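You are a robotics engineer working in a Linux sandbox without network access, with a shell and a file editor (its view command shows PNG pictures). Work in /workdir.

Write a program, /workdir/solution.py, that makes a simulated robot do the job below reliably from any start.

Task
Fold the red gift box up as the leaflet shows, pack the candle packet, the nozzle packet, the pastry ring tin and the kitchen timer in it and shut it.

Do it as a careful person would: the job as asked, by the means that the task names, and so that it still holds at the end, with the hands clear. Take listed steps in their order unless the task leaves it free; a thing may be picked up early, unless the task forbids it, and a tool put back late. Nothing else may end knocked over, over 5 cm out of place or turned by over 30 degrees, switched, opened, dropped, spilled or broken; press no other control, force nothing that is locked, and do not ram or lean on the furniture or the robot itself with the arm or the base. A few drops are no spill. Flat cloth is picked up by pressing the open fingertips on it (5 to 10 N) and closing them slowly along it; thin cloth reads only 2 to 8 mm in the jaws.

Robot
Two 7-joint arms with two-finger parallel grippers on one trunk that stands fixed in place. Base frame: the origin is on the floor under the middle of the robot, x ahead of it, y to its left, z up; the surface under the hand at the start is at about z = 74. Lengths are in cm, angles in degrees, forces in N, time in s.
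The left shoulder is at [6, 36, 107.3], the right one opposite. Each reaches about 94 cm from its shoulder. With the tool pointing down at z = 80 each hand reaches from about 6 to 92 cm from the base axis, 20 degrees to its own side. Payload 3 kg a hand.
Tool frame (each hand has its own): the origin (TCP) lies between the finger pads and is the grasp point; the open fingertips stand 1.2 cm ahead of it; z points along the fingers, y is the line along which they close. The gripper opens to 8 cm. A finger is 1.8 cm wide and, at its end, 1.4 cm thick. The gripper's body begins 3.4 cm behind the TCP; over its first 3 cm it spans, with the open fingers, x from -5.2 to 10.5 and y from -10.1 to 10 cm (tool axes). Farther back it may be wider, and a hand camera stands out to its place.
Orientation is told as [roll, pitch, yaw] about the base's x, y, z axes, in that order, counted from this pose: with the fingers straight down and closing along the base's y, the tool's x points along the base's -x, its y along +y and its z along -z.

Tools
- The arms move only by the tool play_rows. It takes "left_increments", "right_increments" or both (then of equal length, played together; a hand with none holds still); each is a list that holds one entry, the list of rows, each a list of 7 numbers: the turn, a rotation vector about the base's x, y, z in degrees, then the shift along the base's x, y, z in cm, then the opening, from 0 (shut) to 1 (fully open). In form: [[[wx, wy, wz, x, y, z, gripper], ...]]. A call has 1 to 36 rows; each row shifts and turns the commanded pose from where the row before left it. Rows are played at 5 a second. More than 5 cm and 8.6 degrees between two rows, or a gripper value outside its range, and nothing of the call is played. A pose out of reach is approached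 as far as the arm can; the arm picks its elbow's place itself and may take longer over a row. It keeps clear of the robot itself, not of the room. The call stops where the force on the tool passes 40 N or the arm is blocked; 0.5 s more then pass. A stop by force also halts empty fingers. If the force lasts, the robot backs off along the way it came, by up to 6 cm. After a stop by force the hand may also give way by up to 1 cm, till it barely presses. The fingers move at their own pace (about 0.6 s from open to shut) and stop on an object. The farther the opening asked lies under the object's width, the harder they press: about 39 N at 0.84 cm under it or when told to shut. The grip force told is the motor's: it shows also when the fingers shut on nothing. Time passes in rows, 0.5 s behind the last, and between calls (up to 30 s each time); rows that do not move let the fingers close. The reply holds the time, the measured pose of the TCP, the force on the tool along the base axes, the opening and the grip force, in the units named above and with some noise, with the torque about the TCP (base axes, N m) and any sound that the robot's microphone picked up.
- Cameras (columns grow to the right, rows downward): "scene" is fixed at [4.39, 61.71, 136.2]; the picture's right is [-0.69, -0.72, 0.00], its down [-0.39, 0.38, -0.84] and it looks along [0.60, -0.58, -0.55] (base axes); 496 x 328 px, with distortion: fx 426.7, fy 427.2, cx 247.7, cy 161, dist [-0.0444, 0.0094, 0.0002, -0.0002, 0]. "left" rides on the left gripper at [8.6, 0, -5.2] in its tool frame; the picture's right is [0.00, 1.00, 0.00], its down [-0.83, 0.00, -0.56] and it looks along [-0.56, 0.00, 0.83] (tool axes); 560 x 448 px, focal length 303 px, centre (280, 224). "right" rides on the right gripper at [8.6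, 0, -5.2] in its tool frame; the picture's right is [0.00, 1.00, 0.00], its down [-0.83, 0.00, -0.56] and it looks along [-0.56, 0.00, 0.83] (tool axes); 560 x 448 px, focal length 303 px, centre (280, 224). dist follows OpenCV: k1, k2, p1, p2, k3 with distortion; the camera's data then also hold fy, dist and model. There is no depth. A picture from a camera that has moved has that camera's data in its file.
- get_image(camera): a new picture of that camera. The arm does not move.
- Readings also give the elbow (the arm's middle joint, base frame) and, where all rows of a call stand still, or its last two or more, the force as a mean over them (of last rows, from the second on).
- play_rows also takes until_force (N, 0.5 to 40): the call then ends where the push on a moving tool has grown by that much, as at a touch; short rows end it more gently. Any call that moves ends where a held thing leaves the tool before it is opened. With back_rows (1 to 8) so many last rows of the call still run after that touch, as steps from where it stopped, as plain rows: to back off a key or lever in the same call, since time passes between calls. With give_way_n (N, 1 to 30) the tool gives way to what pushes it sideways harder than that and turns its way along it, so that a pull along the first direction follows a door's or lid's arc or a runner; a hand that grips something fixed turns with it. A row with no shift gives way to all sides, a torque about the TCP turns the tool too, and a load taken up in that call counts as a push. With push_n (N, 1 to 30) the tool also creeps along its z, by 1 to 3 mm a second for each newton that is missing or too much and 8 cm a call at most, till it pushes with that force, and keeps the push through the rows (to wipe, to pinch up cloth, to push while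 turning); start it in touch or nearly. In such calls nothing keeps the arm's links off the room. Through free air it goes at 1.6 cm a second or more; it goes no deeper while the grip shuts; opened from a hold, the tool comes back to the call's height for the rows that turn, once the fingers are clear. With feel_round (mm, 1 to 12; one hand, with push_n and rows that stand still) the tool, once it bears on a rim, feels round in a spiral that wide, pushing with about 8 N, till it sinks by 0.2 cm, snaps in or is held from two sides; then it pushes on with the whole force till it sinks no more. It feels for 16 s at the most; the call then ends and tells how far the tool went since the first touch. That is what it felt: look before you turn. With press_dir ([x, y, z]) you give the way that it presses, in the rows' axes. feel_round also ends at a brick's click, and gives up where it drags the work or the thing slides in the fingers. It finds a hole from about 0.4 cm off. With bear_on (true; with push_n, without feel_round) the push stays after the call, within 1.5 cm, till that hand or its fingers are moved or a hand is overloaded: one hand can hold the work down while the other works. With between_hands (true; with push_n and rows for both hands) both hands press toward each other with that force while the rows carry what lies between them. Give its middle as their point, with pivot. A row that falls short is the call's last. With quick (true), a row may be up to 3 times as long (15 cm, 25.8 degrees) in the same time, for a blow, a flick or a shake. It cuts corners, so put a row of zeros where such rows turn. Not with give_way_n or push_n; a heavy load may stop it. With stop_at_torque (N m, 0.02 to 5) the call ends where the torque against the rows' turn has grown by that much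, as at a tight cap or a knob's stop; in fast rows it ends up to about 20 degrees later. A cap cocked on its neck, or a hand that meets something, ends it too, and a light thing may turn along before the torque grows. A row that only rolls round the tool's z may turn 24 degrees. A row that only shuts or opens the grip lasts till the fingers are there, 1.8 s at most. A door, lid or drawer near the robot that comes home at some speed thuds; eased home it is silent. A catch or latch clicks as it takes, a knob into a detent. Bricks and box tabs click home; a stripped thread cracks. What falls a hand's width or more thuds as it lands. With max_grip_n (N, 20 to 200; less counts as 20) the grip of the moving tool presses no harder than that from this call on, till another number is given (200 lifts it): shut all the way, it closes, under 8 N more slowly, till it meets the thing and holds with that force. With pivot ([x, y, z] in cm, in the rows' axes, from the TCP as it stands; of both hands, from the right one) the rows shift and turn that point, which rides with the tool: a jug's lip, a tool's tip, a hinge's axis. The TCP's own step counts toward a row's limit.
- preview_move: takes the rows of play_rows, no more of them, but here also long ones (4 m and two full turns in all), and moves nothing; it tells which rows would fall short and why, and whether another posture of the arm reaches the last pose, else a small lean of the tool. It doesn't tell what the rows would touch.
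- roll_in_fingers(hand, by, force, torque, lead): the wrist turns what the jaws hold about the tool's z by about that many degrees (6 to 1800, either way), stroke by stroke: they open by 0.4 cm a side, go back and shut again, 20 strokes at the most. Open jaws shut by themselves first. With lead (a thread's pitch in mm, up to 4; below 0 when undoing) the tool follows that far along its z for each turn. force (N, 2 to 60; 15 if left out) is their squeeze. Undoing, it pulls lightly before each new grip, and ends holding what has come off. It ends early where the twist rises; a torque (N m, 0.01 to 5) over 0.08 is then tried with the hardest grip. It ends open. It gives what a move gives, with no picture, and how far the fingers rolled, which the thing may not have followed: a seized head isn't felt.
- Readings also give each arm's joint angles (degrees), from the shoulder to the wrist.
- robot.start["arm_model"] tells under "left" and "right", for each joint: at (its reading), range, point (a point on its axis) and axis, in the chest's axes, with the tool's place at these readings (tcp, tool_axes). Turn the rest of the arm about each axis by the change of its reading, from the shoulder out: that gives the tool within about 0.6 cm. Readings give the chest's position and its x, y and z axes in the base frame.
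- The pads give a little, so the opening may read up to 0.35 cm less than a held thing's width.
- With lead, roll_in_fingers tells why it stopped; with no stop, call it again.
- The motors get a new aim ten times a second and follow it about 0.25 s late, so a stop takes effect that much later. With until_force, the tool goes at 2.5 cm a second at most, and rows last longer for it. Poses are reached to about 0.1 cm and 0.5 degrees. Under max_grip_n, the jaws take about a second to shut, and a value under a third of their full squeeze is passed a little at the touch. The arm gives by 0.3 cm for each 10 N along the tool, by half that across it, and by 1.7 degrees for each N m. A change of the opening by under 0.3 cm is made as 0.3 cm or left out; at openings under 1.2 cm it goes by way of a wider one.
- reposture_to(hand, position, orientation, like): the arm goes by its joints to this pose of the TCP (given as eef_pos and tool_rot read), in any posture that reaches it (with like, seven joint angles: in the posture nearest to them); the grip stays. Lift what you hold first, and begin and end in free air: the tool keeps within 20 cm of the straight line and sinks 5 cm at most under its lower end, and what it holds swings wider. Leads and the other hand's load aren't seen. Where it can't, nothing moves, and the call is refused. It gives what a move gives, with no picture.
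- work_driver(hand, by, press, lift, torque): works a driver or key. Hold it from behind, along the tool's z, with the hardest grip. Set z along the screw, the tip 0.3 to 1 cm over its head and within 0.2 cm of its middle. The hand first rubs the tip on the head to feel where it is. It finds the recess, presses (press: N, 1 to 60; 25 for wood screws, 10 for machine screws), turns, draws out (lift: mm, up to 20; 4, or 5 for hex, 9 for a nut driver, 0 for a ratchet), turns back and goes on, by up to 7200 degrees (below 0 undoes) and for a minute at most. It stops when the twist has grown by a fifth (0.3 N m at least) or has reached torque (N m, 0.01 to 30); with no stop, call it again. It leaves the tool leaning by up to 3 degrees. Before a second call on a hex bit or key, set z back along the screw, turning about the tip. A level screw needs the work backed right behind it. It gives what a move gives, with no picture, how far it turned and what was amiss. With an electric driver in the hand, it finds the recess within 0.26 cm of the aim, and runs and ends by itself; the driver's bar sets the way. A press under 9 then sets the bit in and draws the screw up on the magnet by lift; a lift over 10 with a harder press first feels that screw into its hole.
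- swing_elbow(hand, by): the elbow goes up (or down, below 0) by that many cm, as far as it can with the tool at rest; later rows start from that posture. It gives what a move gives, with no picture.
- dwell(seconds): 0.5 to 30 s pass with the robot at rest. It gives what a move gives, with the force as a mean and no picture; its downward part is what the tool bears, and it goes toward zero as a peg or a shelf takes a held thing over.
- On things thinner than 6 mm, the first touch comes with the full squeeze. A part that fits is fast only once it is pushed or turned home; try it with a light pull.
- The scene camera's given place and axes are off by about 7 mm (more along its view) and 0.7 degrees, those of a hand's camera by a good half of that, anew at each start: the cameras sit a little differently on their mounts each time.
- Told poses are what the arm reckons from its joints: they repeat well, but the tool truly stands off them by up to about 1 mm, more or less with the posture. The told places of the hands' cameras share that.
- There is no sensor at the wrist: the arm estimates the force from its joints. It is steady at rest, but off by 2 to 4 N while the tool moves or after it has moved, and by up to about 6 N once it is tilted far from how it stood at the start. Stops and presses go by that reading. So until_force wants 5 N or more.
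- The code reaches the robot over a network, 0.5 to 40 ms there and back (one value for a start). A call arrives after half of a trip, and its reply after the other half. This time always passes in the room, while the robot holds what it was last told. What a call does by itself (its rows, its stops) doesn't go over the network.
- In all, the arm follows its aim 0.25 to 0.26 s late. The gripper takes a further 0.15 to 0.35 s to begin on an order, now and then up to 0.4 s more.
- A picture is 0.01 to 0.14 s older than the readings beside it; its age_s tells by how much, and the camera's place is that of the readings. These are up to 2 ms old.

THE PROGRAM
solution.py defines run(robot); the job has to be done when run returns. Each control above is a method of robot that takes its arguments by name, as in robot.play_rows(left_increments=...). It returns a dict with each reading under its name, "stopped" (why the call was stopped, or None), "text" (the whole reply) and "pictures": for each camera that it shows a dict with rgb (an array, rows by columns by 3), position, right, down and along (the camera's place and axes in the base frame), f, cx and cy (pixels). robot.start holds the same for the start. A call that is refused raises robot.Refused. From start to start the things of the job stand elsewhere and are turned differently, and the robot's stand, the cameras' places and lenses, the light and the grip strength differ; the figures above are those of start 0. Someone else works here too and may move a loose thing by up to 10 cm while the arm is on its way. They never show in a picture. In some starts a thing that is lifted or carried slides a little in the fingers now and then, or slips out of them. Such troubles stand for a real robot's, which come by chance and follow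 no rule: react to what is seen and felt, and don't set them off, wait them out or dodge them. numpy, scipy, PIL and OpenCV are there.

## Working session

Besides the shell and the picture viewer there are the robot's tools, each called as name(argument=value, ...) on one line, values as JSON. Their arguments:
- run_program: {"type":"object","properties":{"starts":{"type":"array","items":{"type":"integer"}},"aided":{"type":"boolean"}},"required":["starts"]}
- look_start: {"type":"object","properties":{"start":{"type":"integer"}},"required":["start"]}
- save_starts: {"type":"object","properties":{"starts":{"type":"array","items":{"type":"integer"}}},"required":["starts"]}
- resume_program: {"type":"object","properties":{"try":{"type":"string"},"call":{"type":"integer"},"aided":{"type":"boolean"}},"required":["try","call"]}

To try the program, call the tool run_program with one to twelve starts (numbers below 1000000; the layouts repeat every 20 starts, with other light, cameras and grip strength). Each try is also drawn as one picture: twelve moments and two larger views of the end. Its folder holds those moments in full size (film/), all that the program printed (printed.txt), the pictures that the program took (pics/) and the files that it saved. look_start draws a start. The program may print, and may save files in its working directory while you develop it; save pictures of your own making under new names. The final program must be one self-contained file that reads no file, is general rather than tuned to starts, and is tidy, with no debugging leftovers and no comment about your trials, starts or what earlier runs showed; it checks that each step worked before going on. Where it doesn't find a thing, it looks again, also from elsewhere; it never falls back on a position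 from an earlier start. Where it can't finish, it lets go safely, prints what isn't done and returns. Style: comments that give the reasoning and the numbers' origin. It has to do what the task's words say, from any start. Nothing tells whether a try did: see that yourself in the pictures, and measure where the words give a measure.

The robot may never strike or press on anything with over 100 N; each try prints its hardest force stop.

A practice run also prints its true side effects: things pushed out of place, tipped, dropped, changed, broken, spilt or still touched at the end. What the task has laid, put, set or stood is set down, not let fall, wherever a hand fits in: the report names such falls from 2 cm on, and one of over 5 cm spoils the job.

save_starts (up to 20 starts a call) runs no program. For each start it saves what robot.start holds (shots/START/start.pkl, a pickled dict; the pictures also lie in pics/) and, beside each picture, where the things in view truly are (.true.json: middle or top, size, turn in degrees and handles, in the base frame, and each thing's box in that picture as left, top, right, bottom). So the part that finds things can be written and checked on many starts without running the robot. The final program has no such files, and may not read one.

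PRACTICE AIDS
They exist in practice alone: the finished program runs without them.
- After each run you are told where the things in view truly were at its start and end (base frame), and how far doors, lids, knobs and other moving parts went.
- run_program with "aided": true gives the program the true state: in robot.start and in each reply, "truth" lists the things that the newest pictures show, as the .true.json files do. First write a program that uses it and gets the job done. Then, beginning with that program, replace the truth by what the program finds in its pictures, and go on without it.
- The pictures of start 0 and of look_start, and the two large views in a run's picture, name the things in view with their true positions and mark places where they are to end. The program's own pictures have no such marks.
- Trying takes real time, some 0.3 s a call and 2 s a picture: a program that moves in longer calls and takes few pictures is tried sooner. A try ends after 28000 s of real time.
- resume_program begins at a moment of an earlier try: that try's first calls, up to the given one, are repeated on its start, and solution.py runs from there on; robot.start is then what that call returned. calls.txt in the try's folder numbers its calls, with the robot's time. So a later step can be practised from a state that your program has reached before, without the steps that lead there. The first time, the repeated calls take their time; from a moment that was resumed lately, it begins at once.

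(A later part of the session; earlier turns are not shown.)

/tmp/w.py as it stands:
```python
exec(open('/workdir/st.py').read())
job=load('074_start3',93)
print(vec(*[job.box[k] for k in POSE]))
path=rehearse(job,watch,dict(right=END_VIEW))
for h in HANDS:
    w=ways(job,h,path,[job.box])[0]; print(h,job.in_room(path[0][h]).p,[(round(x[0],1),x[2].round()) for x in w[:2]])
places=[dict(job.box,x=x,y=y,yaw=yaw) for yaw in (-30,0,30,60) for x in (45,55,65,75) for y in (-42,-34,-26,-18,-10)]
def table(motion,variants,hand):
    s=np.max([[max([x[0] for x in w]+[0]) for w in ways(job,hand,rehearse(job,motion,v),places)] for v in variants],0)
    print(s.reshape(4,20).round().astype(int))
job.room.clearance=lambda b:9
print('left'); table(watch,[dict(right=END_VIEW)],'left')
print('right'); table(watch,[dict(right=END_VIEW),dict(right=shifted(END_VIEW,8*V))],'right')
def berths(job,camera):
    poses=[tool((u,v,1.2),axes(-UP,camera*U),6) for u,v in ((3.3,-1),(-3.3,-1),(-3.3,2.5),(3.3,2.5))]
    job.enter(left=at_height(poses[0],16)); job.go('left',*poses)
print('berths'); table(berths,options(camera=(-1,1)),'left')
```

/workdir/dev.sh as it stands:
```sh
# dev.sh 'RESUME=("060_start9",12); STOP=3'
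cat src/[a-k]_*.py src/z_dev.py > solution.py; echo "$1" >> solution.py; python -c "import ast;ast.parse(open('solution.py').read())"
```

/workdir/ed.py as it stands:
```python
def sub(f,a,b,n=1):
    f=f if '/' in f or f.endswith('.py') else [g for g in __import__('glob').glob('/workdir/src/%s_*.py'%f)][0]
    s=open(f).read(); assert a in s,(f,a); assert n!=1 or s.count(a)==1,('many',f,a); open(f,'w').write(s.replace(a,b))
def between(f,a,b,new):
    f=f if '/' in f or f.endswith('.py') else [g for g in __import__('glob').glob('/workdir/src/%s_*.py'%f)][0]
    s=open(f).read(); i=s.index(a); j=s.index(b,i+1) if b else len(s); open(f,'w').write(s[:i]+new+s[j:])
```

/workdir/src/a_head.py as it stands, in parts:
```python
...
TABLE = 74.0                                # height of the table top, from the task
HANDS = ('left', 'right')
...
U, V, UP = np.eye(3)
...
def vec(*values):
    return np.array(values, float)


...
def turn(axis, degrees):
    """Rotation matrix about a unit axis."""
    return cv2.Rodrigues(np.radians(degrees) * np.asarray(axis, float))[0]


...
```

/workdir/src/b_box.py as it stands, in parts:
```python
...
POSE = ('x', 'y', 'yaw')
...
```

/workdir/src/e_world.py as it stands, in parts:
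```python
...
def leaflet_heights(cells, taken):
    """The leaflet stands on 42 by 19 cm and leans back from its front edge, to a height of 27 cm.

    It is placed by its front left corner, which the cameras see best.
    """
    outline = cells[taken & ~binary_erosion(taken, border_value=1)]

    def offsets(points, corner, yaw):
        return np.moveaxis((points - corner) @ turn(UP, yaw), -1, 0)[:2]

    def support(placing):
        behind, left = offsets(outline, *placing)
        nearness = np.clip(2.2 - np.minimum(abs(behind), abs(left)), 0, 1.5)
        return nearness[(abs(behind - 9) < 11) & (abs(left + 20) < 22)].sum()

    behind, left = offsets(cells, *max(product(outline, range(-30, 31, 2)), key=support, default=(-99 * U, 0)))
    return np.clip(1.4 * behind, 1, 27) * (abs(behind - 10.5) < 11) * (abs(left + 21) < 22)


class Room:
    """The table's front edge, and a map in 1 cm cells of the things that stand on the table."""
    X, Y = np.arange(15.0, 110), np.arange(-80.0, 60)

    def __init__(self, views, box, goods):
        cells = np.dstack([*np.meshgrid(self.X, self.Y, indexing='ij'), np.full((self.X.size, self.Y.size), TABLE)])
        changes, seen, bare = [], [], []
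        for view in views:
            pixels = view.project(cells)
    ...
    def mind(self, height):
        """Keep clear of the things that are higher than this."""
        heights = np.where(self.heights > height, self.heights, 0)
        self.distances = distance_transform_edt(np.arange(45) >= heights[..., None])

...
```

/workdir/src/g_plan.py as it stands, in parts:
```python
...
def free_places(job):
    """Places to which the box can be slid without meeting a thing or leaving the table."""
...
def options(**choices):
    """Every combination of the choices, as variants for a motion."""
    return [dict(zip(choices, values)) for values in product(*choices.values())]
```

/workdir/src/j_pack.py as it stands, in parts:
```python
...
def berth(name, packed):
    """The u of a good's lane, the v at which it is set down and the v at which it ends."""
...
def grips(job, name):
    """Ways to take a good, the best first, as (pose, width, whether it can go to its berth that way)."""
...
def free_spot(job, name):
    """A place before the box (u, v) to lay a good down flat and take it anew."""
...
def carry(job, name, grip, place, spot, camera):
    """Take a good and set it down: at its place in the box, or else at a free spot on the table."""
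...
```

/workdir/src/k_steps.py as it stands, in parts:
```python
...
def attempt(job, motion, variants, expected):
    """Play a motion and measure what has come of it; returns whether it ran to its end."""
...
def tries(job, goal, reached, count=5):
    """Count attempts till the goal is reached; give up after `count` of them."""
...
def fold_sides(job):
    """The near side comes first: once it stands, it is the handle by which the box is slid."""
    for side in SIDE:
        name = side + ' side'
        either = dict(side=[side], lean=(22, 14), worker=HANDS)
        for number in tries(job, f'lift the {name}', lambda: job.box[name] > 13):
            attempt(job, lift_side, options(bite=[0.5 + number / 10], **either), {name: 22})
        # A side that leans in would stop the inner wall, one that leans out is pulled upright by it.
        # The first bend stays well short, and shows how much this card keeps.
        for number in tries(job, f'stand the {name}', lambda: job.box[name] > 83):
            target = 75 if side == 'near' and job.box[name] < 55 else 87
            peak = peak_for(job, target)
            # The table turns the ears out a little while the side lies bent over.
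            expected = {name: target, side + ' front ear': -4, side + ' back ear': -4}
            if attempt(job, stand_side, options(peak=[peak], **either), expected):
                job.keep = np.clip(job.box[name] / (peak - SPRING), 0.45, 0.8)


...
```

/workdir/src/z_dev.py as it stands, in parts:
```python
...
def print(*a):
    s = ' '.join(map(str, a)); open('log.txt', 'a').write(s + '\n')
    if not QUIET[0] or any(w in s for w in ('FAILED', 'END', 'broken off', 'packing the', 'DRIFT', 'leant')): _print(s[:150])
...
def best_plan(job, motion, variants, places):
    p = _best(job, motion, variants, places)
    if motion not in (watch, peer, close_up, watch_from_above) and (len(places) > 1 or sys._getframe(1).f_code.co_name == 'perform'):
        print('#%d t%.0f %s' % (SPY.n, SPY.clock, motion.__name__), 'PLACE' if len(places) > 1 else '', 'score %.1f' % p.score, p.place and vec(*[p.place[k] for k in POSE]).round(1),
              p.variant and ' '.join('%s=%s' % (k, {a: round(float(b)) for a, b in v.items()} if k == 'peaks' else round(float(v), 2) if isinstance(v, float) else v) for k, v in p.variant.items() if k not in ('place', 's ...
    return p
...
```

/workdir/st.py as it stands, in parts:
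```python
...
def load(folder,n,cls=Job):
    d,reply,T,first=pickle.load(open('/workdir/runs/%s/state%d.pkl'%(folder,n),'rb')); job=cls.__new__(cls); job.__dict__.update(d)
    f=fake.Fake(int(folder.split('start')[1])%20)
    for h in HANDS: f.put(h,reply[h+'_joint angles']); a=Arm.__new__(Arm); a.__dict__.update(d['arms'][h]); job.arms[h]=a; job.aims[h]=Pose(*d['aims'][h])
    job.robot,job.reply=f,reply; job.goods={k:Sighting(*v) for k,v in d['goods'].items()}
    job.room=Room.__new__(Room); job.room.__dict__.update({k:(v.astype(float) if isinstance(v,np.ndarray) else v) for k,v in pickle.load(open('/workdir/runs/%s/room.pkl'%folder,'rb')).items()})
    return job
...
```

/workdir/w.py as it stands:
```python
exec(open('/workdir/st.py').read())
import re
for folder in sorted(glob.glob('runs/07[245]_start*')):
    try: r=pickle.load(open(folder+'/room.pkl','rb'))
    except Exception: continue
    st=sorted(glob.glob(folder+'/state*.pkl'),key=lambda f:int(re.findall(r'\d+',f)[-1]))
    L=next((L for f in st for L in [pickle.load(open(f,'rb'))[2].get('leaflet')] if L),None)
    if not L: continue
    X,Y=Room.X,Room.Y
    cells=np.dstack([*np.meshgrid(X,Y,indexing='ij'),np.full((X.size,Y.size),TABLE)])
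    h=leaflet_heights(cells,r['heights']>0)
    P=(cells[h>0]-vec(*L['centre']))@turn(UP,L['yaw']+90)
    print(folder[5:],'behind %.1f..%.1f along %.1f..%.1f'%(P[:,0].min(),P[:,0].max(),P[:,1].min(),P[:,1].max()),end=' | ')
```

```bash
cd /workdir && cat > /tmp/e7.py <<'EOF'
from ed import *
W='/workdir/src/e_world.py'
between(W,"    It is placed by its front left corner","class Room:",'''    It is placed by its front and left edges, which the cameras see best: taken inside, bare outside.
    """
    edges = np.array([-k * V for k in range(42)] + [k * U for k in range(19)])

    def contrast(placing):
        corner, yaw = placing
        inside, outside = (map_coordinates(taken * 1.0, (turn(UP, yaw) @ (edges + k * (U - V)).T).T[:, :2].T
                                           + (corner - cells[0, 0])[:2, None], order=1, mode='nearest') for k in (1, -1))
        return inside.sum() - outside.sum()

    outline = cells[taken & ~binary_erosion(taken, border_value=1)]
    corner, yaw = max(product(outline, range(-30, 31, 2)), key=contrast, default=(-99 * U, 0))
    behind, left, _ = np.moveaxis((cells - corner) @ turn(UP, yaw), -1, 0)
    return np.clip(1.4 * behind, 1, 27) * (abs(behind - 10) < 11) * (abs(left + 21) < 22)


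''')
sub(W,'''        inside, outside = (map_coordinates(taken * 1.0, (turn(UP, yaw) @ (edges + k * (U - V)).T).T[:, :2].T
                                           + (corner - cells[0, 0])[:2, None], order=1, mode='nearest') for k in (1, -1))
        return inside.sum() - outside.sum()
''','''        lines = np.array([edges + U - V, edges - U + V]) @ turn(UP, yaw).T + corner - cells[0, 0]
        inside, outside = map_coordinates(taken * 1.0, np.moveaxis(lines, -1, 0)[:2], order=1, mode='nearest')
        return inside.sum() - outside.sum()
''')
sub('k',"either = dict(side=[side], lean=(22, 14), worker=HANDS)\n","")
sub('k',"""                for number in tries(job, f'lift the""","""        for number in tries(job, f'lift the""")
sub('k',"attempt(job, lift_side, options(bite=[0.5 + number / 10], **either), {name: 22})",
"""attempt(job, lift_side, options(side=[side], bite=[0.5 + number / 10], v=(2.5, 6.5), lean=(22, 14, 32),
                                            worker=HANDS), {name: 22})""")
sub('k',"            if attempt(job, stand_side, options(peak=[peak], **either), expected):",
"""            variants = options(side=[side], peak=[peak], v=(5, 0, -4), slant=(0, 25), lean=(22, 14), worker=HANDS)
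            if attempt(job, stand_side, variants, expected):""")
EOF
PYTHONPATH=. python /tmp/e7.py;  time python w.py | tr '|' '\n' | awk '{print $3,$5}' | tr '\n' '|'; sed -n '/^def fold_sides/,/^def fold_all/p' src/k_steps.py
```

```text
-10.8..10.6 -20.9..21.7|-11.4..10.6 -24.3..19.7|8.3..15.3 -44.4..-44.1|-13.4..11.3 -23.0..21.8|-11.4..10.6 -22.0..21.8|-11.4..10.6 -24.3..19.7|-11.3..11.3 -22.8..21.4|18.7..25.7 -44.6..-43.4|-11.8..10.2 -22.3..21.7|-10.7..9.3 -21.9..20.1|-11.3..11.2 -22.8..21.4|-12.1..11.6 -23.0..21.9|-11.8..11.5 -22.6..21.9|-11.5..11.1 -22.1..22.2|-12.3..10.4 -22.2..22.0|-10.8..9.2 -21.1..20.9|8.3..15.3 -44.4..-43.1|-11.1..9.6 -24.2..18.2|-12.4..10.5 -30.0..14.5| |def fold_sides(job):
    """The near side comes first: once it stands, it is the handle by which the box is slid."""
    for side in SIDE:
        name = side + ' side'
        for number in tries(job, f'lift the {name}', lambda: job.box[name] > 13):
            attempt(job, lift_side, options(side=[side], bite=[0.5 + number / 10], v=(2.5, 6.5), lean=(22, 14, 32),
                                            worker=HANDS), {name: 22})
        # A side that leans in would stop the inner wall, one that leans out is pulled upright by it.
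        # The first bend stays well short, and shows how much this card keeps.
        for number in tries(job, f'stand the {name}', lambda: job.box[name] > 83):
            target = 75 if side == 'near' and job.box[name] < 55 else 87
            peak = peak_for(job, target)
            # The table turns the ears out a little while the side lies bent over.
            expected = {name: target, side + ' front ear': -4, side + ' back ear': -4}
            variants = options(side=[side], peak=[peak], v=(5, 0, -4), slant=(0, 25), lean=(22, 14), worker=HANDS)
            if attempt(job, stand_side, variants, expected):
                job.keep = np.clip(job.box[name] / (peak - SPRING), 0.45, 0.8)


def fold_all_ears(job):
real	0m6.386s
user	0m6.497s
sys	0m0.057s
```

```bash
cd /workdir && cat > /tmp/e8.py <<'EOF'
from ed import *
W='/workdir/src/e_world.py'
between(W,"    edges = np.array([-k * V","    behind, left, _ =",'''    edges = np.array([-k * V for k in range(1, 42, 2)] + [k * U for k in range(1, 19, 2)])
    bands = np.array([[edges + side * k * (U - V) for k in (1, 2.5, 4)] for side in (1, -1)])

    def contrast(placing):
        corner, yaw = placing
        at = np.moveaxis(bands @ turn(UP, yaw).T + corner - cells[0, 0], -1, 0)[:2]
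        inside, outside = map_coordinates(taken * 1.0, at, order=1, cval=0.5)
        return inside.sum() - outside.sum()

    outline = cells[taken & ~binary_erosion(taken, border_value=1)]
    corner, yaw = max(product(outline, range(-30, 31, 2)), key=contrast, default=(-99 * U, 0))
''')
EOF
PYTHONPATH=. python /tmp/e8.py;  time python w.py | tr '|' '\n' | awk '{print substr($1,4),$3,$5}' | tr '\n' '|'
```

```text
_start0 -10.8..10.6 -20.9..21.7|_start11 -12.6..11.7 -23.5..21.6|_start13 -11.5..11.5 -21.9..22.1|_start5 -13.4..11.3 -23.0..21.8|_start0 -11.4..10.6 -22.0..21.8|_start11 -12.6..11.7 -23.5..21.6|_start14 -11.3..11.3 -22.8..21.4|_start17 -11.9..11.9 -22.3..22.1|_start2 -11.8..10.2 -22.3..21.7|_start3 -11.7..11.3 -21.9..23.1|_start21 -11.3..11.2 -22.8..21.4|_start24 -12.1..11.6 -23.0..21.9|_start25 -11.8..11.5 -22.6..21.9|_start28 -11.5..11.1 -22.1..22.2|_start30 -12.3..10.4 -22.2..22.0|_start32 -10.8..9.2 -21.1..20.9|_start33 -11.5..11.5 -21.9..22.1|_start35 -11.1..12.7 -22.2..22.1|_start36 -11.9..11.0 -22.9..20.4|  |
real	0m5.441s
user	0m5.609s
sys	0m0.042s
```

```bash
cd /workdir; cat > w.py <<'EOF'
exec(open('/workdir/st.py').read())
import re
for folder in sorted(glob.glob('runs/07[45]_start*')):
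    m=re.search(r'== #(\d+) pack the goods',open(folder+'/log.txt').read())
    if not m: continue
    job=load(folder[5:],int(m[1])); r=job.room
    cells=np.dstack([*np.meshgrid(r.X,r.Y,indexing='ij'),np.full((r.X.size,r.Y.size),TABLE)])
    r.heights=np.maximum(r.heights,leaflet_heights(cells,r.heights>0)); r.mind(0)
    if best_plan(job,visit_berths,options(camera=(-1,1)),[job.box]).score<3:
        job.box=best_plan(job,visit_berths,options(camera=(-1,1)),free_places(job)).place
    r.mind(3); out=[]
    for name in job.goods:
        G=grips(job,name); extra=dict(bow=(0,8)) if 'bow' in carry.__code__.co_varnames else {}
        p=best_plan(job,carry,options(**extra,name=[name],grip=G,place=[berth(name,[])[:2]],spot=[free_spot(job,name)],camera=(-1,1)),[job.box])
        out.append('%s %.1f'%(name[:3],p.score)+(' g%d %s %s'%([i for i,g in enumerate(G) if g is p.variant['grip']][0],'' if p.variant['grip'][2] else 'INDIRECT',p.variant.get('bow','')) if p.variant else ''))
    print(folder[5:],vec(*[job.box[k] for k in POSE]).round(),' | '.join(out))
EOF
time python w.py
```

```text
074_start0 [ 57. -10.  -0.] can 4.0 g0   | noz 4.0 g0   | pas 4.0 g0   | kit 4.0 g0  
074_start11 [ 44. -26.   0.] can 4.0 g2   | noz 4.0 g0   | pas 4.0 g0   | kit 4.0 g0  
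074_start14 [ 56. -14. -16.] can 4.0 g0   | noz 4.0 g0   | pas 4.0 g0   | kit 4.0 g0  
074_start17 [ 55. -18. -15.] can 4.0 g0   | noz 4.0 g0   | pas 4.0 g0   | kit 4.0 g0  
074_start2 [ 55. -15.  -1.] can 4.0 g0   | noz 4.0 g0   | pas 4.0 g0   | kit 4.0 g0  
075_start21 [ 48. -22.  -0.] can 3.8 g0   | noz 4.0 g0   | pas 4.0 g0   | kit 4.0 g0  
075_start24 [ 49. -22.  -1.] can 4.0 g0   | noz 4.0 g1   | pas 2.3 g0   | kit 4.0 g0  
075_start25 [ 49. -15.   1.] can 4.0 g0   | noz 4.0 g0   | pas 4.0 g0   | kit 4.0 g0  
075_start26 [ 54. -18.   2.] can 4.0 g0   | noz 4.0 g0   | pas 4.0 g0   | kit 4.0 g0  
075_start28 [ 48. -22.   0.] can 4.0 g0   | noz 4.0 g0   | pas 4.0 g0   | kit 4.0 g0  
075_start33 [ 54. -19.  -0.] can 4.0 g0   | noz 4.0 g0   | pas 4.0 g0   | kit 4.0 g0  
075_start35 [ 47. -12.  14.] can 4.0 g0   | noz 4.0 g0   | pas 4.0 g0   | kit 4.0 g0  
075_start36 [ 54. -19.  -1.] can 4.0 g0   | noz 4.0 g0   | pas 4.0 g0   | kit 4.0 g0  
real	0m26.228s
user	0m26.032s
sys	0m0.203s
```

```bash
cd /workdir && for s in 28 33; do grep -B3 -A4 'jaws read' runs/075_start$s/log.txt | cut -c1-140; echo; done
sh dev.sh 'COUNT=3
close_front=traced(close_front,("front","top","inner"),36)
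lift_side=traced(lift_side,("near side","far side"),36)
stand_side=traced(stand_side,("near side","far side"),36)
shut_lid=traced(shut_lid,("back","lid","flap","near wing","far wing"),36)'
```

```text
  #612 pack q0.87 err [-0.04 -0.11  0.38] to=89.0/85.0 in=90.0/94.1
  #620 locate kitche miss 0.02 err [0.07 0.   0.  ] yaw -0 tilt 0/0 at [ 6.76 38.46  1.4 ]
#620 t1116 carry  score 4.0 [ 48.  -21.4   0.4] name=kitchen timer camera=-1 (5.55, np.True_)
packing the kitchen timer: the left jaws read 0.03 cm
  #636 inspect q0.93 err [ 0.04 -0.07  0.34] to=89.0/85.0 in=90.0/94.1
  #648 locate candle miss 0.04 err [0.1 0.1 0. ] yaw -1 tilt 0/0 at [-6.91 38.41  1.4 ]
#648 t1154 carry  score 4.0 [ 48.  -21.4   0.3] name=candle packet camera=-1 (4.2, np.True_)
  #668 locate candle miss 0.09 err [-0.03  0.03  0.1 ] yaw 0 tilt 0/0 at [2.94 2.18 1.4 ]

  #544 pack q0.91 err [ 0.02 -0.11  0.41] to=89.0/84.9 in=90.0/94.2
  #550 locate nozzle miss 0.09 err [-0.08 -0.08  0.  ] yaw -0 tilt 0/0 at [14.05 14.67  1.4 ]
#550 t1007 carry  score 4.0 [ 54.2 -18.3  -0.6] name=nozzle packet camera=-1 (4.4, np.True_)
packing the nozzle packet: the left jaws read 0.0 cm
  #569 inspect q0.93 err [ 0.01 -0.14  0.27] to=89.0/84.9 in=90.0/94.2
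  #585 locate nozzle miss 0.05 err [-0.05 -0.13  0.  ] yaw -1 tilt 0/0 at [ 5.69 19.18  1.4 ]
#585 t1058 carry  score 4.0 [ 54.2 -18.3  -0.7] name=nozzle packet camera=-1 (6.2, False)
  #605 locate nozzle miss 0.06 err [ 0.03 -0.12  0.13] yaw 1 tilt 0/9 at [-1.9  17.09  2.13]
```

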